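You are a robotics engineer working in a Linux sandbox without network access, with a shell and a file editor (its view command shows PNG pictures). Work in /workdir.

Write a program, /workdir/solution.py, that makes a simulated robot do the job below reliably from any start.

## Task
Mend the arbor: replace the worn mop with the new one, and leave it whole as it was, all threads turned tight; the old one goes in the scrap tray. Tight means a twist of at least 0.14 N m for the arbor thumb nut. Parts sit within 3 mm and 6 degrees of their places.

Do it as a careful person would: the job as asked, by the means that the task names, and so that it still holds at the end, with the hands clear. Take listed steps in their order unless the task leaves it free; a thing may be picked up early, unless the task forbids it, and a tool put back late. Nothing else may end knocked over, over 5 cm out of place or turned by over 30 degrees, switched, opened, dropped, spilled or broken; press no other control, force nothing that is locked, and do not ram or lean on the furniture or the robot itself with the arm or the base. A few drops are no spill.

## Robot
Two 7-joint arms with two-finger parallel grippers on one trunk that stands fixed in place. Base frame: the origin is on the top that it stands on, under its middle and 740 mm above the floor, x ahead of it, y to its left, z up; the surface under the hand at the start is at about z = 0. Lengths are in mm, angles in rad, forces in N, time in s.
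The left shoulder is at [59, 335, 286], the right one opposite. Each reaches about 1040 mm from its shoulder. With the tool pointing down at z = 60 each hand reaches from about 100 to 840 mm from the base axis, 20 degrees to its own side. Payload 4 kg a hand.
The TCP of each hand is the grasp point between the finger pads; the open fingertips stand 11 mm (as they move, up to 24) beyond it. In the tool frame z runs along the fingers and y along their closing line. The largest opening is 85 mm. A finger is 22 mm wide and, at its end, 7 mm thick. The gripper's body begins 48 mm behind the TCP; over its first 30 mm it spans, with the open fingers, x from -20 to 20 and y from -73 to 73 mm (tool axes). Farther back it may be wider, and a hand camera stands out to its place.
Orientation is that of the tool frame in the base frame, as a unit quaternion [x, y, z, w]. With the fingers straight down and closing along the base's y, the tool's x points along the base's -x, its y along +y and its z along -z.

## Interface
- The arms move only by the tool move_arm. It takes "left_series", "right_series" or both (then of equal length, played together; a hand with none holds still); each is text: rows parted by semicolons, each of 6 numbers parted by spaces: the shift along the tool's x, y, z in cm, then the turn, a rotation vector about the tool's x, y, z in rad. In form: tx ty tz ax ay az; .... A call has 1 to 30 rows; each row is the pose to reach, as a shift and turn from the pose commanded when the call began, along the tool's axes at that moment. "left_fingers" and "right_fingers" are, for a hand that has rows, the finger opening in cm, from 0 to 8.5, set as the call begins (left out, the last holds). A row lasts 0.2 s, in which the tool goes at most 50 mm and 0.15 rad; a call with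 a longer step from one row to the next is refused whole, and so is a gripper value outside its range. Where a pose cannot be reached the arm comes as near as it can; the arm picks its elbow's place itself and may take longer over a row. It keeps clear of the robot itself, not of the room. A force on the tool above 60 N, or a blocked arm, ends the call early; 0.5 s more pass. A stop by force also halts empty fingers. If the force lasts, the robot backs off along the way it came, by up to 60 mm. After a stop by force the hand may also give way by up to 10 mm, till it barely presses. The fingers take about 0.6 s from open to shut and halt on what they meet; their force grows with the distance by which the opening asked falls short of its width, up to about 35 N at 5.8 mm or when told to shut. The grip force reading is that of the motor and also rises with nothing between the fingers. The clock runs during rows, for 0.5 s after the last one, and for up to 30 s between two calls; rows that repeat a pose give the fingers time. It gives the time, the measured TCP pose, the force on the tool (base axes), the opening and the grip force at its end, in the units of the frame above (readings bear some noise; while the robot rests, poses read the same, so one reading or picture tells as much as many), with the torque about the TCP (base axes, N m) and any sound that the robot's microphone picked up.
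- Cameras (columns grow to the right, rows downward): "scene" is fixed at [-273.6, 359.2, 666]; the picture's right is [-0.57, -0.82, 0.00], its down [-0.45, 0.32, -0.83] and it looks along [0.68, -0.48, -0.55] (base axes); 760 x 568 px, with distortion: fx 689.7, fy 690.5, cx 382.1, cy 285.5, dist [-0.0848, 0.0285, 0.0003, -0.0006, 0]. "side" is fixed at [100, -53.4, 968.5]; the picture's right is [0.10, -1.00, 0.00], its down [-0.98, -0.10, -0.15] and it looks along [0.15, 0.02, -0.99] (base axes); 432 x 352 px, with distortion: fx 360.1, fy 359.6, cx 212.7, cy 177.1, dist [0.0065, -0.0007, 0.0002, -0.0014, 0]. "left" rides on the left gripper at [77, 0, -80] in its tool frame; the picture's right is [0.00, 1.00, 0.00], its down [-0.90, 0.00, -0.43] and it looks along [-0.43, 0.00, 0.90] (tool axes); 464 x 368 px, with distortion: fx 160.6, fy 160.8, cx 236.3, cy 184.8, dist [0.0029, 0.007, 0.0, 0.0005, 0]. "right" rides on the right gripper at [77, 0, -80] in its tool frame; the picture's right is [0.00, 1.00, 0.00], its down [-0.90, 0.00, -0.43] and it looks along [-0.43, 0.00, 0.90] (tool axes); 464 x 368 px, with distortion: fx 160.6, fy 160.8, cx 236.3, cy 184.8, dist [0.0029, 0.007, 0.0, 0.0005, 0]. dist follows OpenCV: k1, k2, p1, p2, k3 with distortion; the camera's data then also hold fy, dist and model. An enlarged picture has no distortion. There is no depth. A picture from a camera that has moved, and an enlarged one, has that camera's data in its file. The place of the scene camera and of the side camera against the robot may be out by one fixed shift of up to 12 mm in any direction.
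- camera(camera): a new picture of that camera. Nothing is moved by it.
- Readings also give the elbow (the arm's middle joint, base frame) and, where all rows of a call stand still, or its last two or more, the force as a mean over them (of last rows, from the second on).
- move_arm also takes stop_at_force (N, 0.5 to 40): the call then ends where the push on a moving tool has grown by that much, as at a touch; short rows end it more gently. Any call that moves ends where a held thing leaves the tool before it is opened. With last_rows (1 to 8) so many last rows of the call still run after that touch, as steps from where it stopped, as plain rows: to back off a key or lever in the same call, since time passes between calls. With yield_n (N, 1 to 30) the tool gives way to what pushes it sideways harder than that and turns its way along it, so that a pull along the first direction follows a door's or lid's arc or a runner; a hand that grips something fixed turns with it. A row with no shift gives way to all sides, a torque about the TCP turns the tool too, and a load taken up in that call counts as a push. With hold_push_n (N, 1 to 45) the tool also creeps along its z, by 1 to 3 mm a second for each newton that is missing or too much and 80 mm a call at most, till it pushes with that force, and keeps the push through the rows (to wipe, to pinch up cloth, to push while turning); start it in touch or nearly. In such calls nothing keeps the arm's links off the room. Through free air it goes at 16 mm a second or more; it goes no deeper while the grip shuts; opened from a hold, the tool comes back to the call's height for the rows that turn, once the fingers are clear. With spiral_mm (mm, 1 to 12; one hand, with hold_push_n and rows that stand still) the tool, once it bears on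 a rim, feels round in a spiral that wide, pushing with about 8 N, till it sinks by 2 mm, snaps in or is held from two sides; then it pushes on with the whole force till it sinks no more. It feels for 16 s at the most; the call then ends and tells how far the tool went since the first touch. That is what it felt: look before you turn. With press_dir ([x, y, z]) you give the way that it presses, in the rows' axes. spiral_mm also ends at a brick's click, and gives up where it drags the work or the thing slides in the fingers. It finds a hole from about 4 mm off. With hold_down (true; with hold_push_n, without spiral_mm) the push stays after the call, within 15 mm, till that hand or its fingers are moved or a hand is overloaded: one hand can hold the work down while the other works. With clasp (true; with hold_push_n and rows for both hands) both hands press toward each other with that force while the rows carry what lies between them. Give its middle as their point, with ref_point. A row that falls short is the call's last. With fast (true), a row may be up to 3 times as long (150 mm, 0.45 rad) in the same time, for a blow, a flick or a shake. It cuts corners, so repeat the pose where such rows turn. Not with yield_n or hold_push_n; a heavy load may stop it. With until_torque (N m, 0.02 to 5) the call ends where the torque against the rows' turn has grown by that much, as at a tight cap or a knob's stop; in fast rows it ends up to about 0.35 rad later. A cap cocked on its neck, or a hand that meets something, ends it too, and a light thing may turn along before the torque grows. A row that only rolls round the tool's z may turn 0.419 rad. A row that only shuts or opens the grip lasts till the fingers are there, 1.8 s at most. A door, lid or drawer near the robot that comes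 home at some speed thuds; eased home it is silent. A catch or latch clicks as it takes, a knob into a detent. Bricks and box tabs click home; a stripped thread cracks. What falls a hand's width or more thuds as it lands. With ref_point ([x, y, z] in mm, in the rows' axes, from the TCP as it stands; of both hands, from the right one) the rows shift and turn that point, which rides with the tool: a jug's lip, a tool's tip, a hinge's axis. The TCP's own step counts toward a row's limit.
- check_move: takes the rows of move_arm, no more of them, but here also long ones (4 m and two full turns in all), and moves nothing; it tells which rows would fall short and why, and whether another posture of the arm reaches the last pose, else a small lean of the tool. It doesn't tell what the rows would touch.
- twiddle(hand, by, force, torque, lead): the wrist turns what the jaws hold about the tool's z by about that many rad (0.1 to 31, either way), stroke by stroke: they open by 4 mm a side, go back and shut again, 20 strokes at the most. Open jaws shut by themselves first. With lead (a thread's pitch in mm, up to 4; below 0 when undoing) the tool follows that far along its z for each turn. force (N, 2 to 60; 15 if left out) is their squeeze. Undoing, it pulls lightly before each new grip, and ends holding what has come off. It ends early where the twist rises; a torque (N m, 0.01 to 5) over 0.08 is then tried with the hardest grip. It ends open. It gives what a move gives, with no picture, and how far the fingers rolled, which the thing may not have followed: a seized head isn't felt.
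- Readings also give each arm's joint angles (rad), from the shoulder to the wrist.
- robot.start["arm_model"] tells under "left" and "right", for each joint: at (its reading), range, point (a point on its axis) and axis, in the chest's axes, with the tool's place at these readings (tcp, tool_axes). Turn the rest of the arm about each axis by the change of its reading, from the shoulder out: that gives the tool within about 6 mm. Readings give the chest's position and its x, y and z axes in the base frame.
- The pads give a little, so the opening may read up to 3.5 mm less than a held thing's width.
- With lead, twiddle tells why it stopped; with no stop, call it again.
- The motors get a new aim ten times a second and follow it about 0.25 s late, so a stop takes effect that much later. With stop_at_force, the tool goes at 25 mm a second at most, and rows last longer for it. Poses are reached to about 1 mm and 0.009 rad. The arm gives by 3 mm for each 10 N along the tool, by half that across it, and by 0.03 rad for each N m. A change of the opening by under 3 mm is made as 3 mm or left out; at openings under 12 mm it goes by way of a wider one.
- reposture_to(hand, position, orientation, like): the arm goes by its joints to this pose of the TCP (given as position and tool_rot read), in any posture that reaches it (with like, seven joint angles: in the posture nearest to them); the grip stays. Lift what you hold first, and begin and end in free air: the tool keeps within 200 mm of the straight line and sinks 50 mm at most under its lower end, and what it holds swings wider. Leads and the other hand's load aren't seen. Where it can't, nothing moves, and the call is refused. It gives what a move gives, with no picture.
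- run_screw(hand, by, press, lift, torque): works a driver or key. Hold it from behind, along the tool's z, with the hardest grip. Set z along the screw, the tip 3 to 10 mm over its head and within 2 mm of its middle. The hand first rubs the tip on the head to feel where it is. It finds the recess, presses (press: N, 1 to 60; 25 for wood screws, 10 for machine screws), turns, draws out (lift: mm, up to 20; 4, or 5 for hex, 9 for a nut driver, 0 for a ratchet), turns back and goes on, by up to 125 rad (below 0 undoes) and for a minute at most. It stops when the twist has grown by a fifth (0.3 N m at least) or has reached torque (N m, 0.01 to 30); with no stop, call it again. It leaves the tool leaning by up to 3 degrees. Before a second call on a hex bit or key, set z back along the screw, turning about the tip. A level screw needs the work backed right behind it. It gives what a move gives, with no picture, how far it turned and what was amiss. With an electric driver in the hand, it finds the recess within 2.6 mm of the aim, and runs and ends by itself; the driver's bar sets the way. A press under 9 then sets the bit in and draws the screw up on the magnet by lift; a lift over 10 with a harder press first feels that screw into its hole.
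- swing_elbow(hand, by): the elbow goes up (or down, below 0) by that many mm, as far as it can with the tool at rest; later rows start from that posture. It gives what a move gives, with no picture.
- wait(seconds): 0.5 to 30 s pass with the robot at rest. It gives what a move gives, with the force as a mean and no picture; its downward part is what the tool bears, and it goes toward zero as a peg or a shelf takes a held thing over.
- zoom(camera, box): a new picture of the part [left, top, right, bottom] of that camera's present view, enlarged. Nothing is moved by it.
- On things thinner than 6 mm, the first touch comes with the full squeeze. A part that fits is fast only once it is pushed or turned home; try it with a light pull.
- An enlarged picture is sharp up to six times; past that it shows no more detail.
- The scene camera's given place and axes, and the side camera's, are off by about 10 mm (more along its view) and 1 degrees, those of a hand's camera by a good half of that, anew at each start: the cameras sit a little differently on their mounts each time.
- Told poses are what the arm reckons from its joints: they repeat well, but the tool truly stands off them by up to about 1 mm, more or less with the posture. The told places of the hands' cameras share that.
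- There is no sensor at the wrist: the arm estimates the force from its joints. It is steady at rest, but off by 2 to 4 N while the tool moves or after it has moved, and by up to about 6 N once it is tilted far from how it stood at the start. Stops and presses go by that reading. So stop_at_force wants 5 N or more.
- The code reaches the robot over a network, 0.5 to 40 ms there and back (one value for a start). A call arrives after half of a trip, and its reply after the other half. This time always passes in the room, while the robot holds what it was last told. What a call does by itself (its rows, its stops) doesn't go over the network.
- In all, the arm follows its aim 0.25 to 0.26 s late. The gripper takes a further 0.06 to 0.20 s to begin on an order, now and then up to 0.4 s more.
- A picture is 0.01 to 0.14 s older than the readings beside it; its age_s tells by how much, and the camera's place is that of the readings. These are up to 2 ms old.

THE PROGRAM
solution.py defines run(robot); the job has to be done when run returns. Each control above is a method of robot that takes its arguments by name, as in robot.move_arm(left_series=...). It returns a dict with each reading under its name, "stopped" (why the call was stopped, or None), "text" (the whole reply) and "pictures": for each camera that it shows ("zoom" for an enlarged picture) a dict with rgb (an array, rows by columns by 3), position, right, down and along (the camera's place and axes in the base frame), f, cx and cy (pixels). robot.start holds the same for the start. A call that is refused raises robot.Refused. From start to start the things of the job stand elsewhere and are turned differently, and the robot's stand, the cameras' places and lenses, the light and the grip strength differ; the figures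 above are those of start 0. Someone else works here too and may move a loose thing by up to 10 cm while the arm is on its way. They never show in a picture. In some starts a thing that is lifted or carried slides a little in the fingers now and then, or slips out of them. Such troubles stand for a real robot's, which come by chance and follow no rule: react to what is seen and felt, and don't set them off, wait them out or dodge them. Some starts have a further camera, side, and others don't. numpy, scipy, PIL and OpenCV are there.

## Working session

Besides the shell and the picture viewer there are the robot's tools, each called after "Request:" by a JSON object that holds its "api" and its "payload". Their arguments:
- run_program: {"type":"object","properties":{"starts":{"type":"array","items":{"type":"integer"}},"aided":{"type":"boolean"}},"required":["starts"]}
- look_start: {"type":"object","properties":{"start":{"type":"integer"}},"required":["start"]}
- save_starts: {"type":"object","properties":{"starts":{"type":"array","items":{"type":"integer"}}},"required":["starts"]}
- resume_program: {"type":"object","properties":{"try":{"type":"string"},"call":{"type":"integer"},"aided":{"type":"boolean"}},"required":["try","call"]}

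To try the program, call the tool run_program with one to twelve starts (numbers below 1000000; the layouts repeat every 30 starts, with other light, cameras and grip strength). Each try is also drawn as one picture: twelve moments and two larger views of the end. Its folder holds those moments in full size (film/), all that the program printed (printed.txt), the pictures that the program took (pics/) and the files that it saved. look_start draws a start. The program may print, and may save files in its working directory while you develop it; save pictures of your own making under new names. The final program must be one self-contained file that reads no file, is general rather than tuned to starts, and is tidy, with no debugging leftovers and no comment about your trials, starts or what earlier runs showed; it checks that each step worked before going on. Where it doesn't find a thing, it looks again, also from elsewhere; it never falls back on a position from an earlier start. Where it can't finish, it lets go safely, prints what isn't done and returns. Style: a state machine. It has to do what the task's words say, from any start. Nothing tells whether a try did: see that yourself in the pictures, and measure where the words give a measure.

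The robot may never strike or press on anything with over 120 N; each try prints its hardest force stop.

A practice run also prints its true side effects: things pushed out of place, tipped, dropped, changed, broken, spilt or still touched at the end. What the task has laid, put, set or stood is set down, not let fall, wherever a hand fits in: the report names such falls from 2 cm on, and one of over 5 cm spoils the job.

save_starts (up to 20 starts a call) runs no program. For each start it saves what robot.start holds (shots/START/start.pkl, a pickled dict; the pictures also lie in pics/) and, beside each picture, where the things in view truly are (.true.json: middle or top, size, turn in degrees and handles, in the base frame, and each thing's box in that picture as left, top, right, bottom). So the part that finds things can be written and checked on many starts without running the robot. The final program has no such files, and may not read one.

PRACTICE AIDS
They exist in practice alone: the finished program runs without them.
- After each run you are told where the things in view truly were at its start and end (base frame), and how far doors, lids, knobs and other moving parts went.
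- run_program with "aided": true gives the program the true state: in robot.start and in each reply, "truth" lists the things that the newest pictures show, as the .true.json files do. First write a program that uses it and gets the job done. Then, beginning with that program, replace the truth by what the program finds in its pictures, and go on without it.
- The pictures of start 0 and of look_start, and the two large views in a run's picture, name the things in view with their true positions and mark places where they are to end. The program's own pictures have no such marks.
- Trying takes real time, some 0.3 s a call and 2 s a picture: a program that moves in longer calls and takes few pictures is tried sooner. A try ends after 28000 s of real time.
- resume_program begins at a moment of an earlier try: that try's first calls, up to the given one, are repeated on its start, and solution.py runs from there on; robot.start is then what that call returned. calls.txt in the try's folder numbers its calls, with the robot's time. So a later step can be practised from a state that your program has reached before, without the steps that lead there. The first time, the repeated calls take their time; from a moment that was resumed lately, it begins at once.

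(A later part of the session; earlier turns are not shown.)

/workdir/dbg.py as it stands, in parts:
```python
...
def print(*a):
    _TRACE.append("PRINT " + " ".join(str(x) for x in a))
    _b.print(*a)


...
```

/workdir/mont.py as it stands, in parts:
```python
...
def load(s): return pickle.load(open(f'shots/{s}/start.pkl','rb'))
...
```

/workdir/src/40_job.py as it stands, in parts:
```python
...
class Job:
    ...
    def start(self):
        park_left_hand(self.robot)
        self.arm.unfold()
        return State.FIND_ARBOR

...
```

```bash
cd /workdir; cat src/30_survey.py src/35_room.py
```

```text
# ---------------------------------------------------------------- the table from above

class TableMap:
    """The table in cells, sorted by colour. Rows run along x, columns along y."""

    CORNER, SHAPE, CELL, LEVEL = np.array([60.0, -540.0]), (290, 580), 2.0, 10.0
    TILES = ([0, 0, 260, 210], [204, 0, 464, 210])  # of the hand camera, clear of the fingers

    def __init__(self, views):
        self.eye = views[0].place
        self.seen = np.zeros(self.SHAPE, bool)
        tone = np.zeros(self.SHAPE + (3,))
        for view in views:
            top, seen = view.top_view(self.CORNER, self.SHAPE, self.LEVEL, self.CELL)
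            top, overlap = np.log(top + 3), seen & self.seen
            if overlap.any():
                top += np.median((tone - top)[overlap], 0)
            tone[seen & ~self.seen] = top[seen & ~self.seen]
            self.seen |= seen
        red, green, blue = np.moveaxis(tone, -1, 0)
        colour = np.stack([red - green, blue - green, green], -1)
        self.colour = colour - np.median(colour[self.seen], 0)
        redder, bluer, lighter = np.moveaxis(self.colour, -1, 0)
        greener = np.exp(lighter) * (1 - np.exp(blue - green))      # glare leaves this as it is
        greener -= np.median(greener[self.seen])

        self.green = self.seen & (red < green - 0.04) & (greener > 0.17)
        self.red = self.seen & (red > green + 0.45) & (red > blue + 0.45)
        self.bare = (self.seen & ~self.green
                     & (np.abs(redder) < 0.16) & (np.abs(bluer) < 0.17) & (np.abs(lighter) < 0.65))
        self.coloured_like = {
            NEW_MOP: (np.abs(red - green - 0.03) < 0.11) & (red < blue + 0.33) & (lighter > 0.25),
            WORN_MOP: (redder > 0.22) & (bluer > -0.35) & (lighter < 0.25) & ~self.red,
            FLANGE: (redder > 0.11) & (redder < 0.4) & (bluer > -0.05) & (lighter > -0.6),
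            COLLAR: (lighter < -0.6) & ~self.red,
            NUT: (redder > 0.25) & (bluer < -0.36) & ~self.red}

    def point(self, cell, z):
        """The place at height z that shows in a cell."""
        ray = at(self.CORNER + np.asarray(cell) * self.CELL, self.LEVEL) - self.eye
        return self.eye + ray * (z - self.eye[2]) / ray[2]

    def behind(self, point):
        """The place on the table that a raised point hides."""
        return self.eye + (point - self.eye) * (self.LEVEL - self.eye[2]) / (point[2] - self.eye[2])

    def share(self, mask, outer, inner=0.0):
        """How much of a disc or ring about each cell lies in the mask."""
        reach = int(outer / self.CELL)
        radius = np.hypot(*np.mgrid[-reach:reach + 1, -reach:reach + 1]) * self.CELL
        disc = ((radius <= outer) & (radius >= inner)).astype(np.float32)
        return cv2.filter2D(mask.astype(np.float32), -1, disc / disc.sum())

    def peaks(self, score, least, z, apart, count=3):
        found = []
        while len(found) < count and score.max() > least:
            cell = np.unravel_index(score.argmax(), score.shape)
            found.append(self.point(cell, z))
            cv2.circle(score, (int(cell[1]), int(cell[0])), int(apart / self.CELL), 0.0, -1)
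        return found

    def arbors(self):
        """Green plates with something standing in the middle, the likeliest first."""
        score = (self.share(self.green, 62, 30) + 0.3 * self.share(~self.green & ~self.bare, 25)
                 - self.share(self.green, 100, 75) - self.share(self.coloured_like[NEW_MOP] & self.seen, 100, 75))
        return self.peaks(score, 0.45, BASE_HEIGHT, 90)

    def blots(self, part):
        """Patches of a loose part's colour and size, the likeliest first."""
        mask, size = self.coloured_like[part] & self.seen, part.radius
        score = (self.share(mask, 0.9 * size, 0.45 * size) - self.share(mask | ~self.seen, size + 16, size + 7)
                 - self.share(self.coloured_like[NEW_MOP] & self.seen, size + 45, size + 25))
        return self.peaks(score, 0.25, part.height + 4, size + 15, count=4)

    def tray(self):
        """The middle of the red tray, if all of it shows."""
        solid = (self.share(self.red, 6) > 0.5).astype(np.uint8)
        count, labels, stats, _ = cv2.connectedComponentsWithStats(solid)
        if count < 2:
            return None
        cells = np.argwhere(labels == 1 + stats[1:, cv2.CC_STAT_AREA].argmax())
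        middle, size, _ = cv2.minAreaRect(cells.astype(np.float32))
        return self.point(middle, 0.75 * TRAY_RIM) if min(size) * self.CELL > 110 else None

    def free_spots(self):
        """Places on the bare table, each with its distance from anything else."""
        bare = cv2.medianBlur(self.bare.astype(np.uint8), 3)
        room = cv2.distanceTransform(bare, cv2.DIST_L2, 5)[::3, ::3] * self.CELL
        cells = np.argwhere(room > 25)
        return self.CORNER + cells * 3 * self.CELL, room[tuple(cells.T)]


# ---------------------------------------------------------------- how the hand takes and lays a part

HAND = np.array([[0, -62, -63, 24], [0, 0, -63, 24], [0, 62, -63, 24],      # balls that cover its body,
                 [77, -32, -85, 24], [77, 0, -85, 24], [77, 32, -85, 24],   # its camera and the wrist:
                 [0, 0, -125, 42], [0, 0, -210, 50], [0, 0, -300, 55]])     # tool x, y, z and radius
ROBOT_FEET = [(0, 0, 95, 999), (60, 335, 65, 999), (60, -335, 65, 999)]     # x, y, radius, height
BACK_OF_BENCH = (1400, 0, 920, 999)
WRIST_LENGTH = 310.0
WRIST_NEAR, WRIST_FAR = 245.0, 520.0                # from the shoulder, for a hand that is free to lean
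UNDERHAND, OVERHAND = 0.58, 1.05                    # how far it can lean over a table, camera down and up

Pose = namedtuple("Pose", "place yaw normal")


def distance(a, b):
    return np.linalg.norm(np.asarray(a)[..., :2] - np.asarray(b)[..., :2], axis=-1)


def reach_normal(point):
    """The tool's lean that brings a point on the table within reach: none, but near the shoulder."""
    sine = np.clip((WRIST_NEAR - distance(point, SHOULDER)) / WRIST_LENGTH, 0, 0.45)
    return at(unit(point[:2] - SHOULDER) * sine, math.sqrt(1 - sine ** 2))


def leaned(yaw, angle):
    """The normal of a tool that leans toward its camera's side."""
    return UP * math.cos(angle) + tool_axes(yaw)[:, 0] * math.sin(angle)


def skew_of(part, axis):
    """By how much a held part leans toward the camera; all but the nut are alike either way up."""
    skew = math.atan2(axis[0], -axis[2])
    return skew if part is NUT else (skew + 1.3) % math.pi - 1.3


def gripping_pose(part, fit, yaw):
    """Along its axis where it stands or leans, from above where it lies, aslant where it is upside down."""
    middle = middle_of(part, fit)
    if lean(fit.axis) < 36:
        normal = fit.axis if lean(fit.axis) else reach_normal(middle)
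        return Pose(middle + (part.grip - part.height / 2) * normal, yaw, normal)
    if lean(fit.axis) < 150:
        normal = reach_normal(middle)
        return Pose(middle + 19 * normal, yaw, normal)
    normal = leaned(yaw, UNDERHAND)
    return Pose(middle + 13 * normal + 10 * UP, yaw, normal)


def laying_pose(part, hold, spot, yaw):
    """In which a part, held as `hold` tells in the tool frame, touches down as nearly upright as can be."""
    angle = -np.clip(skew_of(part, hold.axis), -UNDERHAND, OVERHAND)
    normal = leaned(yaw, angle) if abs(angle) > 0.07 else reach_normal(spot)
    axes = tool_axes(yaw, normal)
    axis = axes @ hold.axis
    rise = part.height / 2 * abs(axis[2]) + part.radius * np.linalg.norm(axis[:2])
    return Pose(spot + rise * UP - axes @ middle_of(part, hold), yaw, normal)


def strain(place, axes, things):
    """How ill a pose suits the arm: 0 where the hand clears all things and the wrist is at ease."""
    things, balls = np.array(things), place + HAND[:, :3] @ axes.T
    clear = np.maximum(distance(balls[:, None], things) - things[:, 2], balls[:, 2:] - things[:, 3]) - HAND[:, 3:]
    reach = distance(place - WRIST_LENGTH * axes[:, 2], SHOULDER)
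    return (0.5 * np.maximum(0, 15 - clear.min(0)).sum() + 0.2 * max(0, WRIST_NEAR - reach, reach - WRIST_FAR)
            + 8 * abs(axes[:2, 2] @ unit(place[:2] - SHOULDER)))


def pinch(place, axes, opening, things):
    """How far the open fingers come too close to low things, each (x, y, radius)."""
    return sum(max(0, 4 + thing[2] - (np.abs((thing[:2] - place[:2]) @ axes[:2, :2]) - [11, opening / 2 + 8]).max())
               for thing in things)
```

```bash
cd /workdir; cat src/40_job.py | head -420
```

```text
# ---------------------------------------------------------------- the job

TRAVEL = 200.0                                      # TCP height at which a held part clears the spindle
OVER_ARBOR = 185.0                                  # and at which the empty fingers clear the nut
OVER_PART = 62.0                                    # over a loose part's middle, to look at it
SURVEY_POSES = (OVERVIEW, np.array([380.0, 190.0, 300.0]), np.array([380.0, -120.0, 300.0]))
CALIBRATION_VIEWS = (((0, 0, 90), 0), ((0, 70, 60), 0), ((60, 0, 60), 0), ((0, -70, 60), 0),
                     ((0, 0, 45), 0), ((0, 0, 45), -math.pi))   # the nut in the tool frame; turn
FIRM = TIGHT + 0.07                                 # leaves room for the noise of the torque reading
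SETBACKS = 4                                        # allowed for each state and part


class State(Enum):
    START = auto()
    FIND_ARBOR = auto()
    CALIBRATE = auto()
    PLAN = auto()
    LOCATE = auto()
    SEARCH = auto()
    GRASP = auto()
    UNSCREW = auto()
    LIFT = auto()
    SET_DOWN = auto()
    STAND_UP = auto()
    FIT_ON = auto()
    THREAD_ON = auto()
    SCREW_DOWN = auto()
    TIGHTEN = auto()
    CHECK_SEAT = auto()
    LOST = auto()
    INSPECT = auto()
    GIVE_UP = auto()
    DONE = auto()


class Job:
    """What is known of the work, and one method for each state; each returns the next state."""

    def __init__(self, robot):
        self.robot = robot
        self.arm = Arm(robot)
        self.state = State.START
        self.table = None                           # the latest survey
        self.arbor = None                           # x, y of the spindle
        self.stack = list(OLD_STACK)                # what is on it, from below
        self.lying = {}                             # loose parts, as last seen
        self.part = NUT                             # the one being worked on
        self.hold = None                            # how it sits in the fingers, in the tool frame
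        self.shunned = []                           # yaws at which it could not be gripped
        self.pegs = []
        self.nut_rise = 0.0                         # of the nut over its seat
        self.calibrated = self.scrapped = self.tight = False
        self.setbacks = Counter()

    def run(self):
        while self.state is not State.DONE:
            try:
                self.state = getattr(self, self.state.name.lower())()
            except Dropped:
                self.state = State.LOST

    @property
    def holding(self):
        return self.arm.load is not None

    def retry(self, state, trouble):
        print(f"{self.part.name}: {trouble}")
        self.setbacks[self.state, self.part] += 1
        return state if self.setbacks[self.state, self.part] <= SETBACKS else State.GIVE_UP

    # ------------------------------------------------------------ moving

    def travel(self, place, yaw, normal=UP, opening=None):
        """Go up, across and down to a pose in free air. False if something was in the way."""
        arm = self.arm
        height = max(place[2], TRAVEL)
        if distance(place, arm.aim) > 12 or abs(yaw - arm.yaw) > 0.2:
            if arm.aim[2] < TRAVEL - 1:
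                arm.move(at(arm.aim, TRAVEL))
            if not arm.move(at(place, height), yaw, normal, rest=1, opening=opening) and not arm.stopped:
                arm.unfold()
                arm.move(at(place, height), yaw, normal, rest=1)
        if place[2] < arm.aim[2] - 20 and not arm.move(place, yaw, normal, step=5, opening=opening, stop_at_force=12):
            arm.move(at(arm.aim, height))
            return False
        return arm.move(place, yaw, normal, rest=1, opening=opening)

    def arbor_yaw(self):
        return yaw_range(self.arbor)[1]

    def tall_things(self):
        things = ROBOT_FEET + [BACK_OF_BENCH, (*self.arbor, 30, 145), (*self.arbor, 70, BASE_HEIGHT)]
        tray = self.table.tray()
        return things if tray is None else things + [(*tray[:2], 80, TRAY_RIM)]

    def easiest(self, point, pose_at, axis=UP, liked=0.0):
        """Of the poses over a point, one for each yaw, that which suits a part with the given axis best."""
        part, tall = self.part, self.tall_things()
        low = self.pegs + [at(fit.top, other.radius) for other, fit in self.lying.items() if other is not part]

        def cost(pose):
            axes = tool_axes(pose.yaw, pose.normal)
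            skew = skew_of(part, axes.T @ axis)
            return (abs(pose.yaw - liked) + strain(pose.place, axes, tall)
                    + 0.5 * pinch(pose.place, axes, part.opening, low)
                    + 20 * abs(axis @ tool_axes(pose.yaw)[:, 1]) + 15 * max(0, -skew - UNDERHAND)
                    + sum(4 * max(0, 1 - abs(math.sin(pose.yaw - yaw)) / 0.7) for yaw in self.shunned))

        first, last = yaw_range(point)
        return min(map(pose_at, [np.clip(liked, first, last), *np.linspace(first, last, 66)]), key=cost)

    def grip_for(self, fit, liked):
        return self.easiest(fit.top, lambda yaw: gripping_pose(self.part, fit, yaw), fit.axis, liked)

    def grips_part(self):
        return -4.5 < self.arm.gap - 2 * self.part.radius < 1.0

    # ------------------------------------------------------------ looking

    def map_from(self, place):
        self.travel(place, min(0.0, yaw_range(place)[1]), opening=None if self.holding else 85)
        return TableMap([self.arm.zoom(tile) for tile in TableMap.TILES])

    def sight(self, part, middle, anyhow=False):
        """The part as seen close to `middle`, or None; with the picture."""
        view = self.arm.look(middle, part.radius + 16)
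        fit = fit_part(view, part, middle, anyhow)
        note("sight", part.name, middle, fit)
        return fit, view

    def sight_loose(self, middle):
        """The loose part in work, put exactly on its level if it lies flat, or None."""
        part = self.part
        fit, view = self.sight(part, middle, anyhow=True)
        if fit is None:
            return None
        seen = fit.top[2] - SEEN_HIGH
        known = min((level + part.height * (fit.axis[2] > 0) for level in LEVELS), key=lambda z: abs(z - seen))
        flat = abs(fit.axis[2]) > 0.999 and abs(known - seen) < 2.5
        fit = fit._replace(top=view.shifted(fit.top, known if flat else seen))
        if part.radius > 20:
            self.pegs += find_pegs(view, part, fit)
        return fit

    def sight_stack(self):
        """Look whether the uppermost part is on the spindle, and note where the arbor stands."""
        part = self.stack[-1]
        fit, view = self.sight(part, at(self.arbor, self.underside(part) + part.height / 2))
        if fit is None:
            return False
        rise = fit.top[2] - SEEN_HIGH - part.seat - part.height
        if not -3.5 < rise < 3.5 + THREAD_LENGTH * (part is NUT):
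            return False
        if part is NUT:
            self.nut_rise = min(rise, THREAD_LENGTH) if rise > 1 else 0.0
        self.arbor = view.shifted(fit.top, self.underside(part) + part.height)[:2]
        return True

    def underside(self, part):
        return part.seat + (self.nut_rise if part is NUT else 0)

    def sight_held(self):
        """Look how the part sits in the fingers now. False if it doesn't show."""
        arm, part = self.arm, self.part
        fit, view = self.sight(part, arm.position + arm.axes @ middle_of(part, self.hold), anyhow=True)
        if fit is None:
            return False
        along = view.tool[:, 2]
        slid = (fit.top - view.tcp) @ along - self.hold.top[2]
        top = view.shifted(fit.top, fit.top @ along - slid / 2, along) if abs(slid) < 2 else fit.top
        self.hold = Fit(view.tool.T @ (top - view.tcp), view.tool.T @ fit.axis, fit.score)
        note("held", part.name, slid, self.hold)
        return True

    # ------------------------------------------------------------ states: getting ready

    def start(self):
        park_left_hand(self.robot)
        self.arm.unfold()
        return State.FIND_ARBOR

    def find_arbor(self):
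        part = self.stack[-1]
        for pose in SURVEY_POSES:
            self.table = self.map_from(pose)
            for base in self.table.arbors():
                self.arbor = base[:2]
                top = at(base, self.underside(part) + part.height)
                self.travel(at(base, 230) - tool_axes(self.arbor_yaw())[:, 0] * 35 * self.holding, self.arbor_yaw())
                view = self.arm.look(top, part.radius + 45)
                guess = search_level(view, part.edges, top, 40)[0]
                fit = refine(view, part.edges, guess.top, UP, (8, 8, 15, 0), slack=1.5)
                note("arbor", base, guess, fit)
                if fit.score > GOOD_FIT:
                    self.arbor = guess.top[:2]
                    return State.PLAN if self.calibrated else State.CALIBRATE
        return self.retry(State.FIND_ARBOR, "the arbor is not in sight")

    def calibrate(self):
        arm, yaw, sightings = self.arm, self.arbor_yaw(), []
        top = at(self.arbor, NUT.seat + NUT.height)
        for offset, turn in CALIBRATION_VIEWS:
            self.travel(top - tool_axes(yaw + turn) @ offset + 12 * UP, yaw + turn)
            view = arm.look(top, 32)
            fit = search_level(view, NUT.edges, top, 16)[0]
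            for slack in (1.5, 1.0):
                fit = refine(view, NUT.edges, fit.top, UP, (8, 8, 15, 0), slack)
            if fit.score < GOOD_FIT:
                break
            sightings.append((view, view.axes @ (fit.top - view.place)))
            arm.mount, top, misses = solve_mount(sightings, top[2])
        if len(sightings) < len(CALIBRATION_VIEWS) or misses.max() > 1.5 or np.abs(arm.mount[:3]).max() > 30:
            arm.mount = np.zeros(6)
            return self.retry(State.FIND_ARBOR, "its views do not agree")
        note("mount", arm.mount[:3], np.degrees(arm.mount[3:]), top, misses)
        self.arbor, self.calibrated = top[:2], True
        self.table = self.map_from(OVERVIEW)
        return State.PLAN

    def plan(self):
        if self.holding and abs(skew_of(self.part, self.hold.axis)) > 0.07:
            return State.STAND_UP
        if self.holding:
            return State.FIT_ON if self.belongs_next(self.part) else State.SET_DOWN
        if tuple(self.stack) != NEW_STACK[:len(self.stack)]:
            part = self.stack[-1]
        elif not self.scrapped:
            part = WORN_MOP
        elif tuple(self.stack) != NEW_STACK:
            part = NEW_STACK[len(self.stack)]
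        elif not self.tight:
            part = NUT
        else:
            return State.INSPECT
        if part is not self.part:
            self.part, self.shunned, self.pegs = part, [], []
        return State.LOCATE

    def belongs_next(self, part):
        return (*self.stack, part) == NEW_STACK[:len(self.stack) + 1]

    # ------------------------------------------------------------ states: taking a part

    def locate(self):
        part = self.part
        if part in self.stack:
            self.travel(at(self.arbor, OVER_ARBOR), self.arbor_yaw(), opening=part.opening)
            return State.GRASP if self.sight_stack() else self.retry(State.FIND_ARBOR, "not where it was")
        if part not in self.lying:
            return State.SEARCH
        if not self.approach(self.lying.pop(part)):
            return self.retry(State.SEARCH, "not where it was")
        return State.GRASP

    def approach(self, fit):
        """Bring the open hand over a loose part that is thought to lie so, turned so that it can be gripped."""
        arm, part = self.arm, self.part
        yaw, other_side_tried = self.grip_for(fit, 0.0).yaw, False
        for _ in range(5):
            middle = middle_of(part, fit)
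            if not self.travel(middle + OVER_PART * UP, yaw, reach_normal(middle), part.opening):
                return False
            seen = self.sight_loose(middle)
            if seen is None and other_side_tried:
                return False
            if seen is None:
                self.shunned.append(yaw)
                yaw, other_side_tried = self.grip_for(fit, yaw).yaw, True
                self.shunned.pop()
                continue
            fit, yaw = seen, self.grip_for(seen, arm.yaw).yaw
            if distance(middle_of(part, fit), middle) < 6 and abs(yaw - arm.yaw) < 0.3:
                self.lying[part] = fit
                return True
        return False

    def approach_upright(self, spot):
        return self.approach(Fit(spot + self.part.height * UP, UP, 0.0))

    def search(self):
        for pose in SURVEY_POSES:
            self.table = self.map_from(pose)
            taken = [at(fit.top, 20) for fit in self.lying.values()]
            taken += [at(self.table.behind(at(self.arbor, z)), 35) for z in (70, 100, 130)]
            taken += [(x, y, radius + 30) for x, y, radius, _ in ROBOT_FEET]
            for spot in self.table.blots(self.part):
                note("blot", spot, min(distance(spot, other) - other[2] for other in taken))
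                if all(distance(spot, other) > other[2] for other in taken) and self.approach_upright(at(spot, 4)):
                    return State.PLAN
        return self.retry(State.SEARCH, "not in sight")

    def grasp(self):
        arm, part = self.arm, self.part
        if part in self.stack:
            fit = Fit(at(self.arbor, self.underside(part) + part.height), UP, 1.0)
            place, yaw, normal = gripping_pose(part, fit, arm.yaw)
        else:
            fit = self.lying[part]
            place, yaw, normal = self.grip_for(fit, arm.yaw)
        above = place + normal * (arm.aim[2] - place[2]) / normal[2]
        arm.move(above, yaw, normal)
        arm.move(place + 12 * normal, step=5, stop_at_force=8) and arm.move(place, step=2, stop_at_force=7)
        if np.linalg.norm(arm.position - place) < 3:
            arm.move(place, rest=1)
            arm.grip(0)
            if self.grips_part():
                self.hold = Fit(arm.axes.T @ (fit.top - arm.position) * [1, 0, 1],
                                unit(arm.axes.T @ fit.axis * [1, 0, 1]), 1.0)
                if part is NUT and part in self.stack:
                    return State.UNSCREW if WORN_MOP in self.stack else State.THREAD_ON
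                return State.LIFT
            arm.grip(part.opening)
        arm.move(above, step=10)
        self.shunned.append(yaw)
        return self.retry(State.LOCATE, "the fingers did not get round it")

    def nut_comes_free(self):
        """Pull lightly: a nut that is off its thread follows the hand."""
        arm, start = self.arm, self.arm.aim
        before = arm.position[2]
        arm.move(start + 4.5 * UP, step=1.5)
        if arm.position[2] - before > 2.5 and self.grips_part():
            return True
        arm.move(start)
        return False

    def regrip_nut(self, yaw):
        arm = self.arm
        arm.grip(NUT.opening)
        arm.roll(yaw - arm.yaw, rest=1)
        arm.follow_measured()
        arm.move(at(self.arbor, self.underside(NUT) + NUT.grip), rest=1)
        arm.grip(0)
        return self.grips_part()

    def unscrew(self):
        arm = self.arm
        first, last = yaw_range(self.arbor)
        for _ in range(12):
            if not self.regrip_nut(first):
                break
            arm.roll(last - first)
            self.nut_rise = min(THREAD_LENGTH, self.nut_rise + PITCH * (arm.yaw - first) / math.tau)
            if self.nut_comes_free():
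                self.nut_rise = THREAD_LENGTH
                return State.LIFT
        self.let_go()
        return self.retry(State.LOCATE, "it does not come off")

    def let_go(self):
        self.arm.grip(self.part.opening)
        self.arm.move(self.arm.aim + 40 * self.arm.normal, step=10)

    def slide_to(self, z, step, force):
        """Slide the held part along the spindle, easing off sideways where it binds."""
        arm = self.arm
        for _ in range(4):
            if arm.move(at(arm.aim, z), step=step, stop_at_force=force):
                return True
            arm.move(arm.aim + at(np.clip(0.12 * arm.force, -1, 1), 0))
        return False

    def lift(self):
        arm, part = self.arm, self.part
        arm.load = arm.gap
        if part in self.stack:
            self.stack.pop()
            if not self.slide_to(SPINDLE_TIP + part.grip + 8, 4, 12):
                self.stack.append(part)
                arm.move(at(arm.aim, self.underside(part) + part.grip), step=2, stop_at_force=7)
                self.let_go()
                return self.retry(State.LOCATE, "it binds on the spindle")
        else:
            del self.lying[part]
            arm.move(arm.aim + 25 * arm.normal, step=8)
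        arm.move(at(arm.aim, TRAVEL), step=25)
        return State.PLAN

    # ------------------------------------------------------------ states: putting it down or on

    def free_spots(self, room_wanted):
        """Places on the bare table, and for each a cost that is lowest where it is roomy and handy."""
        spots, room = self.table.free_spots()
        for part, fit in self.lying.items():
            room = np.minimum(room, distance(spots, fit.top) - part.radius)
        away = distance(spots, self.arbor)
        shortfalls = (room_wanted - room, 115 - away, spots[:, 0] - 420, 190 - distance(spots, [0, 0]),
                      3 * (255 - distance(spots, SHOULDER)))
        return np.c_[spots, np.zeros(len(spots))], 0.05 * away + np.maximum(0, shortfalls).sum(0)

    def find_tray(self):
        """The middle of the tray's floor, from a fresh look close by."""
        tray = self.table.tray()
        for pose in (None, *SURVEY_POSES):
            if pose is not None:
                self.table = self.map_from(pose)
                tray = self.table.tray()
            if tray is not None:
                tray = self.map_from(at(tray + [45, 0, 0], TRAVEL)).tray()
            if tray is not None:
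                return at(tray, TRAY_FLOOR)
        return None

    def lay(self, pose):
        """Lower the held part until it touches, and let go. False if something was in the way."""
        if not self.travel(pose.place + 14 * UP, pose.yaw, pose.normal):
            self.table = self.map_from(OVERVIEW)
            return False
        self.arm.move(pose.place - 7 * UP, step=1, stop_at_force=5)
        self.let_go()
        return True

    def set_down(self):
        part = self.part
        spots, cost = self.free_spots(50)
        spot = self.find_tray() if part is WORN_MOP else spots[cost.argmin()]
        if spot is None:
            return self.retry(State.SET_DOWN, "the tray is not in sight")
```

```bash
cd /workdir; cat src/40_job.py | tail -n +421; cat dbg.py hook_flip.py tr.py ed.py
```

```text
        if not self.lay(self.easiest(spot, lambda yaw: laying_pose(part, self.hold, spot, yaw))):
            return self.retry(State.SET_DOWN, "its place is taken")
        fit = self.sight_loose(spot + part.height / 2 * UP)
        if fit is None:
            return State.LOST
        self.lying[part] = fit
        self.scrapped |= part is WORN_MOP
        return State.PLAN

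    def stand_up(self):
        """Lay a part that sits askew in the fingers with a leaning hand; a nut upside down takes two goes."""
        part, tall = self.part, self.tall_things()
        spots, costs = self.free_spots(70)
        choices = []
        for yaw in np.arange(-7, 2, 0.25):
            offset, _, normal = laying_pose(part, self.hold, np.zeros(3), yaw)
            axes = tool_axes(yaw, normal)
            choices += [(costs[i] + 4 * strain(spots[i] + offset, axes, tall), i, yaw)
                        for i in np.flatnonzero(costs < costs.min() + 35)[::5]
                        if yaw_range(spots[i])[0] + 0.5 < yaw < yaw_range(spots[i])[1] - 0.5]
        _, i, yaw = min(choices)
        note("stand", min(choices), spots[i], self.hold, skew_of(part, self.hold.axis))
        if not self.lay(laying_pose(part, self.hold, spots[i], yaw)):
            return self.retry(State.STAND_UP, "there is no room to stand it up")
        self.arm.move(at(self.arm.aim, TRAVEL))
        self.lying[part] = Fit(spots[i] + part.height * UP, UP, 0.0)
        return self.retry(State.PLAN, "laid down to stand it upright")

    def fit_on(self):
        arm, part, yaw = self.arm, self.part, self.arbor_yaw()
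        self.travel(at(self.arbor, TRAVEL - 5) - 35 * tool_axes(yaw)[:, 0], yaw)
        if not self.sight_stack():
            return self.retry(State.FIND_ARBOR, "the arbor has moved")
        tip = at(self.arbor, SPINDLE_TIP)
        fit = refine(arm.look(tip, 15), SPINDLE_EDGES, tip, UP, (1.5, 1.5, 0, 0))
        note("tip", tip, fit)
        if fit.score > GOOD_FIT and distance(fit.top, tip) < 1.5:
            tip = fit.top
        if not self.sight_held():
            return self.retry(State.SET_DOWN, "it does not show in the fingers")
        if abs(skew_of(part, self.hold.axis)) > 0.07:
            return State.STAND_UP
        touch = tip + part.height / 2 * UP - tool_axes(yaw) @ middle_of(part, self.hold)
        touch = touch + OFFSET  # note
        seat = touch[2] - SPINDLE_TIP + part.seat + THREAD_LENGTH * (part is NUT)
        arm.move(touch + 15 * UP)
        arm.move(touch + 4 * UP, step=5, rest=2)
        arm.move(touch - 7 * UP, step=1, stop_at_force=8)
        note("entered", touch[2] - arm.position[2])
        if arm.position[2] > touch[2] - 2.2:
            arm.feel_in()
            note("felt", touch[2] - arm.position[2])
        if seat + 4 < arm.position[2] < touch[2] - 2.2:
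            self.slide_to(seat + 4, 3, 10) and arm.move(at(arm.aim, seat - 6), step=1, stop_at_force=7)
        note("seated", arm.position[2] - seat)
        if arm.position[2] > seat + 1.5:
            self.slide_to(touch[2] + 8, 4, 12)
            return self.retry(State.FIT_ON, "it caught on the spindle")
        self.stack.append(part)
        if part is NUT:
            arm.load, self.nut_rise = None, THREAD_LENGTH
            return State.THREAD_ON
        self.let_go()
        return State.CHECK_SEAT

    def check_seat(self):
        self.travel(at(self.arbor, OVER_ARBOR), self.arbor_yaw())
        if not self.sight_stack():
            return self.retry(State.FIND_ARBOR, "it does not show on its seat")
        if self.part is NUT and self.nut_rise:
            self.tight = False
            return self.retry(State.PLAN, "it is not down on the collar")
        return State.PLAN

    # ------------------------------------------------------------ states: screwing the nut on

    def stroke_down(self):
        """Turn the nut clockwise as far as the wrist goes, or until it resists."""
        arm, start = self.arm, self.arm.yaw
        arm.roll(yaw_range(self.arbor)[0] + 0.1 - start, until_torque=0.22 if self.nut_rise < 2 * PITCH else 0.45)
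        self.nut_rise = max(0.0, self.nut_rise - PITCH * (start - arm.yaw) / math.tau)

    def twist_on_nut(self, turn):
        """Turn on a little and let go: the fall of the torque reading is the twist that the nut bore."""
        arm = self.arm
        arm.roll(-turn, step=0.04, rest=2)
        loaded = arm.twist
        arm.grip(NUT.opening)
        arm.roll(0.0, rest=1)
        note("twist", loaded - arm.twist, self.nut_rise)
        return loaded - arm.twist

    def thread_on(self):
        arm = self.arm
        for _ in range(4):
            arm.move(arm.aim - 1.5 * UP)
            self.stroke_down()
            arm.move(at(arm.aim, arm.position[2]))
            if not self.nut_comes_free():
                return State.SCREW_DOWN
            arm.move(arm.aim - 7 * UP, step=1, stop_at_force=6)
            self.nut_rise = THREAD_LENGTH
            if not self.regrip_nut(self.arbor_yaw()):
                break
        self.let_go()
        return self.retry(State.LOCATE, "it does not catch the thread")

    def screw_down(self):
        arm = self.arm
        first, last = yaw_range(self.arbor)
        for _ in range(30):
            if not self.regrip_nut(last if arm.yaw < first + 0.9 else arm.yaw):
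                break
            self.stroke_down()
            if (arm.stopped or not self.nut_rise) and self.twist_on_nut(0.06) > FIRM:
                return State.TIGHTEN
        self.let_go()
        return self.retry(State.LOCATE, "it does not run down")

    def tighten(self):
        self.nut_rise = 0.0
        if self.regrip_nut(self.arbor_yaw()) and self.twist_on_nut(0.12) > FIRM:
            self.tight = True
            self.let_go()
            return State.CHECK_SEAT
        return self.retry(State.SCREW_DOWN, "it still turns")

    def lost(self):
        part = self.part
        self.lying.pop(part, None)
        if self.belongs_next(part) or (*self.stack, part) == OLD_STACK[:len(self.stack) + 1]:
            self.stack.append(part)
            self.travel(at(self.arbor, TRAVEL), self.arbor_yaw(), opening=85)
            if self.sight_stack():
                return self.retry(State.PLAN, "it slipped out onto the spindle")
            self.stack.pop()
        return self.retry(State.SEARCH, "it slipped out")

    # ------------------------------------------------------------ states: the end

    def inspect(self):
        self.part = WORN_MOP
        tray = self.find_tray()
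        if tray is None or not self.approach_upright(tray):
            self.scrapped = False
            self.lying.pop(WORN_MOP, None)
            return self.retry(State.SEARCH, "it does not show in the tray")
        self.travel(OVERVIEW, 0.0, opening=85)
        print("The arbor is mended and the worn mop lies in the scrap tray.")
        return State.DONE

    def give_up(self):
        print("not done", [part.name for part in self.stack])
        return State.DONE


def find_pegs(view, part, fit):
    """Pegs of the board that show beside a part, as (x, y, radius)."""
    found = search_level(view, PEG_EDGES, at(fit.top, PEG_TOP), 50, count=12)
    return [at(peg.top, 3) for peg in found if peg.score > 0.48 and distance(peg.top, fit.top) > part.radius]


def run(robot):
    Job(robot).run()


# ================================================================ development aid (not in the final program)
import pickle as _pickle, sys as _sys, traceback as _tb, builtins as _b
np.set_printoptions(precision=2, suppress=True, linewidth=220, legacy='1.25')
_LOG = []
_TRUTH = {}
_TRACE = []
_PARTS = ("arbor thumb nut", "arbor collar", "arbor flange", "worn mop", "new mop")


def _fmt(a):
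    if isinstance(a, float):
        return "%.2f" % a
    if isinstance(a, tuple):
        return "(" + " ".join(_fmt(x) for x in a) + ")"
    return str(a)


def note(*a):
    _TRACE.append("    NOTE " + " ".join(_fmt(x) for x in a))


def print(*a):
    _TRACE.append("PRINT " + " ".join(str(x) for x in a))
    _b.print(*a)


class _Spy:
    def __init__(self, robot):
        self._robot = robot
        self.start = robot.start
        self.Refused = robot.Refused
        self.n = 0
        self.last = robot.start
        self.state = None
        self._truth(robot.start)

    def _truth(self, r):
        for t in r.get("truth") or []:
            if "centre" not in t or "yaw" not in t or t["name"] == "arbor flange" and abs(t["centre"][2] - 62) < 1.5:
                continue
            old = _TRUTH.get(t["name"])
            if old and t["name"] not in _PARTS and (np.linalg.norm(np.array(old["centre"]) - t["centre"]) > 2.5 or abs(old["yaw"] - t["yaw"]) > 2.5) and t["name"] in ("polishing arbor", "scrap tray", "mop peg board", "arbor leaflet"):
                _TRACE.append(f"MOVED {t['name']} {old['centre']} {old['yaw']} -> {t['centre']} {t['yaw']}")
            elif old and t["name"] in _PARTS and np.linalg.norm(np.array(old["centre"]) - t["centre"]) > 3 and "right_position" in self.last and np.linalg.norm(np.array(t["centre"]) - self.last["right_position"]) > 40:
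                _TRACE.append(f"MOVED {t['name']} {old['centre']} -> {t['centre']} tilt {t['tilt']}")
            _TRUTH[t["name"]] = t

    def __getattr__(self, name):
        def call(**k):
            f = _sys._getframe(1)
            who = []
            while f and len(who) < 30 and f.f_code.co_name != "run":
                who.append(f.f_code.co_name); f = f.f_back
            job = f.f_locals.get("self") if f else None
            if job is not None and (job.state, job.part) != self.state:
                self.state = (job.state, job.part)
                _TRACE.append(f"STATE {job.state.name} {job.part.name} after {self.n}")
            r = getattr(self._robot, name)(**k)
            self.n += 1
            if name in ("zoom", "camera"):
                self._truth(r)
                p = list(r["pictures"].values())[0]
                q = dict(p); q["rgb"] = cv2.imencode(".jpg", p["rgb"], [cv2.IMWRITE_JPEG_QUALITY, 97, cv2.IMWRITE_JPEG_SAMPLING_FACTOR, cv2.IMWRITE_JPEG_SAMPLING_FACTOR_444])[1]
                _LOG.append(dict(n=self.n, pic=q, tcp=self.last["right_position"], gap=self.last["right_finger_gap"], truth=r.get("truth"), box=k.get("box"), who=who,
                                 mount=job.arm.mount.copy() if job else None, state=self.state and (self.state[0].name, self.state[1].name)))
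                _TRACE.append(f"  #{self.n} picture {len(_LOG) - 1} {k.get('box')}")
            elif "right_position" in r:
                self.last = r
                self._truth(r)
                M = Rotation.from_quat(r["right_tool_rot"]).as_matrix()
                extra = [l for l in r["text"].split("\n") if not l.startswith(("time", "left_", "right_", "chest", "left joints", "right joints", "stopped"))]
                tr = [(t["name"].split()[-1][:3] if "mop" not in t["name"] else t["name"][:3], t["centre"], t["yaw"], t["tilt"]) for t in r.get("truth") or [] if t["name"] in _PARTS and np.linalg.norm(np.array(t["centre"]) - r["right_position"]) < 32]
                opts = {a: b for a, b in k.items() if "series" not in a and b is not None} if name == "move_arm" else name
                _TRACE.append(" ".join(str(x) for x in (f"  #{self.n} t{r['time']}", who[1] if len(who) > 1 else "", opts or "", r["right_position"], "yaw %.1f" % math.degrees(math.atan2(-M[1, 0], -M[0, 0])), "lean %.1f" % lean(-M[:, 2]),
                      "F", r["right_wrist_force"], "Mz", r["right_moment"][2], "gap", r["right_finger_gap"], r["right_finger_force"], "j7", r["right_joint angles"][6], ("STOP " + r["stopped"][:110]) if r["stopped"] else "", extra or "", tr or "")))
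            return r
        return call


OFFSET = np.zeros(3)
_RESUME = None
_SNAPS = {}
_BYNAME = {p.name: p for p in OLD_STACK + NEW_STACK}


def _plain(x):
    if isinstance(x, Part): return ("P", x.name)
    if isinstance(x, State): return ("S", x.name)
    if isinstance(x, Fit): return ("F", [_plain(y) for y in x])
    if isinstance(x, TableMap): return ("T", _plain({k: v for k, v in x.__dict__.items() if k != "colour"}))
    if isinstance(x, Counter): return ("C", [])
    if isinstance(x, dict): return ("D", [(_plain(k), _plain(v)) for k, v in x.items()])
    if isinstance(x, list): return ("L", [_plain(y) for y in x])
    return ("V", x)


def _rich(x):
    k, v = x
    if k == "P": return _BYNAME[v]
    if k == "S": return State[v]
    if k == "F": return Fit(*[_rich(y) for y in v])
    if k == "T":
        t = TableMap.__new__(TableMap); t.__dict__.update(_rich(v)); return t
    if k == "C": return Counter()
    if k == "D": return {_rich(a): _rich(b) for a, b in v}
    if k == "L": return [_rich(y) for y in v]
    return v


def _snap(job, n):
    import zlib
    arm = {k: v for k, v in job.arm.__dict__.items() if k != "robot"}
    arm["lens"] = dict(cx=arm["lens"]["cx"], cy=arm["lens"]["cy"], f=arm["lens"]["f"], rgb=np.zeros(arm["lens"]["rgb"].shape[:2] + (0,)))
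    _SNAPS[n] = zlib.compress(_pickle.dumps((_plain({k: v for k, v in job.__dict__.items() if k not in ("robot", "arm")}), arm)))


def _hook(job):
    pass


def _start(robot):
    import zlib, base64
    if _RESUME is None:
        job = Job(robot)
    else:
        robot.n, blob = _RESUME
        state, arm = _pickle.loads(zlib.decompress(base64.b64decode(blob)))
        job = Job.__new__(Job); job.__dict__.update(_rich(state)); job.robot = robot
        job.arm = Arm.__new__(Arm); job.arm.__dict__.update(arm); job.arm.robot = robot
        robot.last = dict(right_position=job.arm.position.tolist(), right_finger_gap=job.arm.gap)
    for s in State:
        if s is not State.DONE:
            def wrapped(f=getattr(job, s.name.lower())):
                _snap2(job, robot.n); return f()
            _WRAP[s.name.lower()] = wrapped
    job.__class__ = type("Job", (Job,), {k: (lambda self, w=w: w()) for k, w in _WRAP.items()})
    _hook(job)
    job.run()


_WRAP = {}


def _snap2(job, n):
    if n not in _SNAPS: _snap(job, n)


def run(robot):
    try:
        _start(_Spy(robot))
    except Exception:
        _TRACE.append("CRASH " + _tb.format_exc())
        _b.print(_tb.format_exc()[-600:])
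    finally:
        _pickle.dump(_LOG, open("log.pkl", "wb"))
        _pickle.dump(_SNAPS, open("snaps.pkl", "wb"))
        open("trace.txt", "w").write("\n".join(_TRACE) + "\n")

_fp = fit_part
_LIE = {"thumb nut": 2, "collar": 1, "flange": 1}
def _hook(job):
    global fit_part
    def fit_part(view, part, middle, anyhow):
        f = _fp(view, part, middle, anyhow)
        if f is not None and anyhow and job.setbacks[State.STAND_UP, part] < _LIE.get(part.name, 0) and not job.holding and job.state is not State.SET_DOWN:
            return turned_over(part, f)
        return f
    global skew_of
    _sk = skew_of
    def skew_of(part, axis):
        return _sk(NUT if job.setbacks[State.STAND_UP, part] < _LIE.get(part.name, 0) else part, axis)
    job.state = State.PLAN
    job.hold = None
    _WRAP_STOP(job)
def _WRAP_STOP(job):
    job.__class__.thread_on = lambda self: State.DONE
"""python tr.py RUN FROM TO : compact trace"""
import sys,re
a,b=int(sys.argv[2]),int(sys.argv[3]); n=0
for l in open(f'runs/{sys.argv[1]}/trace.txt'):
    m=re.match(r'  #(\d+)',l) or re.search(r'after (\d+)$',l)
    if m: n=int(m[1])
    if a<=n<=b and 'picture' not in l:
        l=re.sub(r't[\d.]+ (move|roll) ','',l.rstrip()); l=l.replace("'stop_at_force': ",'sf').replace("'right_fingers': ",'f').replace('stopped in row','row').replace(' (right hand)','')
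        l=re.sub(r'the force on the tool changed by as much as was asked;[^\[]*','force ',l); l=re.sub(r' Mz \S+','',l) if len(sys.argv)<5 else l
        print(l.strip()[:230])
def sub(f,a,b):
    s=open(f).read(); assert s.count(a)==1,(f,a,s.count(a)); open(f,'w').write(s.replace(a,b))
def between(f,a,b,new):
    s=open(f).read(); i=s.index(a); j=s.index(b,i); open(f,'w').write(s[:i]+new+s[j:])
J='src/40_job.py'; S='src/30_survey.py'; R='src/35_room.py'; A='src/20_arm.py'; P='src/05_parts.py'; VI='src/10_vision.py'
```

```bash
cd /workdir; ls runs | tail -12; ls runs/020_start4 | head -20; grep -n "STATE\|PRINT\|STOP" runs/020_start4/trace.txt | cut -c1-260 | head -120
```

```text
015_start4
015_start5
015_start6
015_start7
016_start0
016_start1
016_start3
016_start4
017_start4
018_start4
019_start4
020_start4
calls.txt
film
film.png
log.pkl
pics
printed.txt
snaps.pkl
solution.py
trace.txt
1:STATE LOCATE flange after 193
17:STATE GRASP flange after 204
23:STATE LIFT flange after 209
27:STATE STAND_UP flange after 211
33:  #217 t403.4 move {'stop_at_force': 5} [403.2, -249.3, 22.3] yaw -71.4 lean 60.0 F [0.9, 0.7, -0.6] Mz -0.01 gap 31.3 35.9 j7 2.829 STOP stopped in row 19 (right hand): the force on the tool changed by as much as was asked; the commanded pose now   [('fla'
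37:PRINT flange: laid down to stand it upright
38:STATE LOCATE flange after 220
52:PRINT flange: not where it was
53:STATE SEARCH flange after 229
82:STATE LOCATE flange after 248
87:STATE GRASP flange after 250
93:STATE LIFT flange after 255
97:STATE STAND_UP flange after 257
102:  #262 t490.7 move {'stop_at_force': 5} [319.2, -322.0, 21.5] yaw -85.9 lean 60.3 F [-0.5, -0.6, -0.6] Mz -0.44 gap 31.0 35.8 j7 2.733 STOP stopped in row 17 (right hand): the force on the tool changed by as much as was asked; the commanded pose now   [('f
106:PRINT flange: laid down to stand it upright
107:STATE LOCATE flange after 265
114:STATE GRASP flange after 269
120:STATE LIFT flange after 274
123:STATE FIT_ON flange after 276
139:  #285 t527.3 move {'stop_at_force': 10} [220.4, 61.6, 145.3] yaw 43.1 lean 0.1 F [0.7, -1.0, -0.8] Mz 0.04 gap 31.7 35.7 j7 2.093 STOP stopped in row 8 (right hand): the force on the tool changed by as much as was asked; the commanded pose now l  [('fla',
142:  #288 t531.5 move {'stop_at_force': 7} [220.2, 62.1, 129.8] yaw 43.1 lean 0.1 F [0.1, -1.1, -0.1] Mz 0.02 gap 31.7 36.2 j7 2.07 STOP stopped in row 9 (right hand): the force on the tool changed by as much as was asked; the commanded pose now l  [('fla', [
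146:STATE CHECK_SEAT flange after 290
151:STATE LOCATE collar after 292
167:STATE GRASP collar after 303
173:STATE LIFT collar after 308
177:STATE STAND_UP collar after 310
180:  #313 t582.9 move {'stop_at_force': 12} [320.8, -334.0, 134.8] yaw -86.9 lean 58.4 F [0.9, 2.7, -2.4] Mz -0.26 gap 20.2 36.2 j7 2.243 STOP stopped in row 16 (right hand): the arm was blocked (upper arm on something outside); the commanded pose is no ['the
186:PRINT collar: there is no room to stand it up
193:  #324 t610.7 move {'stop_at_force': 5} [391.6, -264.6, 28.8] yaw 102.3 lean 33.4 F [0.2, 0.7, -0.9] Mz -0.2 gap 20.2 35.5 j7 -0.51 STOP stopped in row 17 (right hand): the force on the tool changed by as much as was asked; the commanded pose now  ['hardes
197:PRINT collar: laid down to stand it upright
198:STATE LOCATE collar after 327
206:STATE GRASP collar after 332
212:STATE LIFT collar after 337
215:STATE FIT_ON collar after 339
232:  #349 t653.3 move {'stop_at_force': 7} [219.9, 61.6, 139.6] yaw 43.1 lean 0.3 F [1.6, 0.2, 1.1] Mz 0.04 gap 18.4 35.4 j7 2.072 STOP stopped in row 8 (right hand): the force on the tool changed by as much as was asked; the commanded pose now l ['hardest pr
236:STATE CHECK_SEAT collar after 351
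241:STATE LOCATE thumb nut after 353
259:STATE GRASP thumb nut after 364
265:STATE LIFT thumb nut after 369
269:STATE STAND_UP thumb nut after 371
272:  #374 t704.1 move {'stop_at_force': 12} [342.2, -320.5, 180.3] yaw -86.7 lean 58.6 F [0.7, -0.3, -2.0] Mz -0.2 gap 29.5 35.5 j7 2.028 STOP stopped in row 6 (right hand): the arm was blocked (upper arm on something outside); the commanded pose is now ['the
278:PRINT thumb nut: there is no room to stand it up
284:  #384 t727.2 move {'stop_at_force': 5} [402.8, -236.3, 22.7] yaw -71.8 lean 60.1 F [1.6, 0.6, 1.5] Mz -0.08 gap 29.5 36.0 j7 2.101 STOP stopped in row 18 (right hand): the force on the tool changed by as much as was asked; the commanded pose now  ['hardes
289:PRINT thumb nut: laid down to stand it upright
290:STATE LOCATE thumb nut after 387
306:PRINT thumb nut: not where it was
307:STATE SEARCH thumb nut after 396
421:PRINT thumb nut: not in sight
517:PRINT thumb nut: not in sight
631:PRINT thumb nut: not in sight
728:PRINT thumb nut: not in sight
832:STATE LOCATE thumb nut after 767
838:STATE GRASP thumb nut after 769
844:STATE LIFT thumb nut after 774
848:STATE STAND_UP thumb nut after 776
854:  #782 t1460.1 move {'stop_at_force': 5} [325.1, -316.4, 21.9] yaw -86.3 lean 60.2 F [1.2, 0.4, -0.2] Mz -0.29 gap 29.2 35.7 j7 2.747 STOP stopped in row 19 (right hand): the force on the tool changed by as much as was asked; the commanded pose now  ['hard
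858:PRINT thumb nut: laid down to stand it upright
859:STATE LOCATE thumb nut after 785
867:STATE GRASP thumb nut after 789
873:STATE LIFT thumb nut after 794
876:STATE FIT_ON thumb nut after 796
891:  #804 t1496.5 move {'stop_at_force': 8} [219.1, 61.0, 162.9] yaw 42.9 lean 0.0 F [0.0, 0.8, 0.1] Mz -0.22 gap 29.2 36.0 j7 2.124 STOP stopped in row 11 (right hand): the force on the tool changed by as much as was asked; the commanded pose now  ['hardest 
```

```bash
cd /workdir; sed -n '310,315p' runs/020_start4/calls.txt | cut -c1-400; python - <<'E'
import pickle,glob
s=pickle.load(open('shots/4/start.pkl','rb')) if glob.glob('shots/4/start.pkl') else None
print(s.keys())
import pprint; pprint.pprint(s['arm_model']['right'],width=200)
E
cat shots/4/pics/*scene.true.json | head -c 3000; ls shots/4 shots/4/pics
```

```text
310 571.8 s move_arm
311 575.1 s move_arm
312 578.2 s move_arm
313 582.9 s move_arm
314 583.8 s move_arm
315 588.3 s move_arm
dict_keys(['stopped', 'text', 'time', 'left_position', 'left_tool_rot', 'left_wrist_force', 'left_moment', 'left_finger_gap', 'left_finger_force', 'left_joint angles', 'left_elbow', 'right_position', 'right_tool_rot', 'right_wrist_force', 'right_moment', 'right_finger_gap', 'right_finger_force', 'right_joint angles', 'right_elbow', 'chest position', 'chest axes', 'pictures', 'arm_model'])
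{'at': [0.71122, 0.30316, -0.06301, 1.44443, 0.01833, 1.39469, 2.36806],
 'axis': [[0.0, 0.0, 1.0], [-0.6528, 0.7576, 0.0], [-0.2262, -0.1949, -0.9544], [-0.6969, 0.7169, 0.0188], [-0.7036, -0.6886, 0.1754], [-0.6993, 0.7148, 0.0008], [0.0007, -0.0003, 1.0]],
 'point': [[60.0, -330.0, -128.3], [63.5, -334.1, 0.0], [115.3, -297.9, 200.8], [158.4, -252.3, 401.7], [300.6, -104.2, 365.3], [375.0, -31.2, 346.7], [374.8, -31.0, 179.2]],
 'range': [[-3.05433, 3.05433], [-2.19911, 2.19911], [-3.05433, 3.05433], [0.03491, 2.53073], [-3.05433, 3.05433], [-2.04204, 2.04204], [-3.05433, 3.05433]],
 'slides': [False, False, False, False, False, False, False],
 'tcp': [374.7, -30.9, 37.2],
 'tool_axes': [[-1.0, -0.0009, 0.0007], [-0.0009, 1.0, 0.0003], [-0.0007, 0.0003, -1.0]]}
{"time_s": 0.0, "things": [{"name": "polishing arbor", "centre": [220.0, 61.0, 70.0], "size": [110.0, 110.0, 140.0], "yaw": -91.0, "tilt": 0, "foot_top_z": [0.0, 140.0], "box": [325, 349, 427, 453]}, {"name": "felt wheel", "centre": [220.0, 61.0, 72.0], "size": [50.0, 50.0, 12.0], "yaw": -91.0, "tilt": 0, "foot_top_z": [66.0, 78.0], "box": [359, 381, 393, 398]}, {"name": "new mop", "centre": [298.0, 247.0, 17.0], "size": [56.0, 56.0, 14.0], "yaw": 78.0, "tilt": 0, "foot_top_z": [10.0, 24.0], "box": [311, 304, 343, 332]}, {"name": "arbor flange", "centre": [220.0, 61.0, 108.0], "size": [32.0, 32.0, 8.0], "yaw": -91.0, "tilt": 0, "foot_top_z": [104.0, 112.0], "box": [364, 359, 387, 375]}, {"name": "arbor collar", "centre": [220.0, 61.0, 120.0], "size": [20.0, 20.0, 16.0], "yaw": -91.0, "tilt": 0, "foot_top_z": [112.0, 128.0], "box": [369, 359, 383, 369]}, {"name": "arbor thumb nut", "centre": [220.0, 61.0, 136.0], "size": [30.0, 30.0, 14.0], "yaw": -91.0, "tilt": 0, "foot_top_z": [129.0, 143.0], "box": [364, 341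, 387, 362]}, {"name": "worn mop", "centre": [220.0, 61.0, 97.0], "size": [56.0, 56.0, 14.0], "yaw": -91.0, "tilt": 0, "foot_top_z": [90.0, 104.0], "box": [356, 355, 396, 389]}, {"name": "scrap", "top": [267.0, -143.0, 4.0], "size": [124.0, 114.0], "yaw": -99.0}, {"name": "arbor leaflet", "centre": [533.0, 63.0, 133.0], "size": [420.0, 193.0, 265.0], "yaw": -101.0, "tilt": 0, "foot_top_z": [0.0, 265.0], "box": [380, 118, 651, 407]}, {"name": "scrap tray", "centre": [267.0, -143.0, 14.0], "size": [130.0, 120.0, 28.0], "yaw": -99.0, "tilt": 0, "foot_top_z": [0.0, 28.0], "box": [444, 410, 568, 526]}, {"name": "copper wire spool", "centre": [625.0, 675.0, 24.0], "size": [54.0, 54.0, 48.0], "yaw": 90.0, "tilt": 0, "foot_top_z": [0.0, 48.0], "box": [288, 140, 313, 170]}, {"name": "duster", "centre": [268.0, 600.0, 23.0], "corners": [[223.0, 671.0, 7.0], [219.0, 519.0, 1.0], [289.0, 510.0, 27.0], [290.0, 688.0, 28.0]], "top_z": 78.0, "own_corners": [[304.0, 623.0, 1.0], [247.0, 682.0, 1.0], [290.0, 688.0, 28.0], [219.0, 519.0, 1.0]], "lies_open": 0.18, "box": [171, 210, 229, 276]}, {"name": "mop peg board", "centre": [240.0, 310.0, 10.0], "size": [270.0, 156.0, 19.0], "yaw": -90.0, "tilt": 0, "foot_top_z": [0.0, 19.0], "box": [197, 264, 365, 392]}, {"name": "brass wire spool", "centre": [610.0, 760.0, 24.0], "size": [54.0, 54.0, 48.0], "yaw": 90.0, "tilt": 0, "foot_top_z": [0.0, 48.0], "box": [259, 130, 284, 159]}]}shots/4:
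pics
start.pkl

shots/4/pics:
000_left.json
000_left.png
000_left.true.json
000_right.json
000_right.png
000_right.true.json
000_scene.json
000_scene.png
000_scene.true.json
000_side.json
000_side.png
000_side.true.json
```

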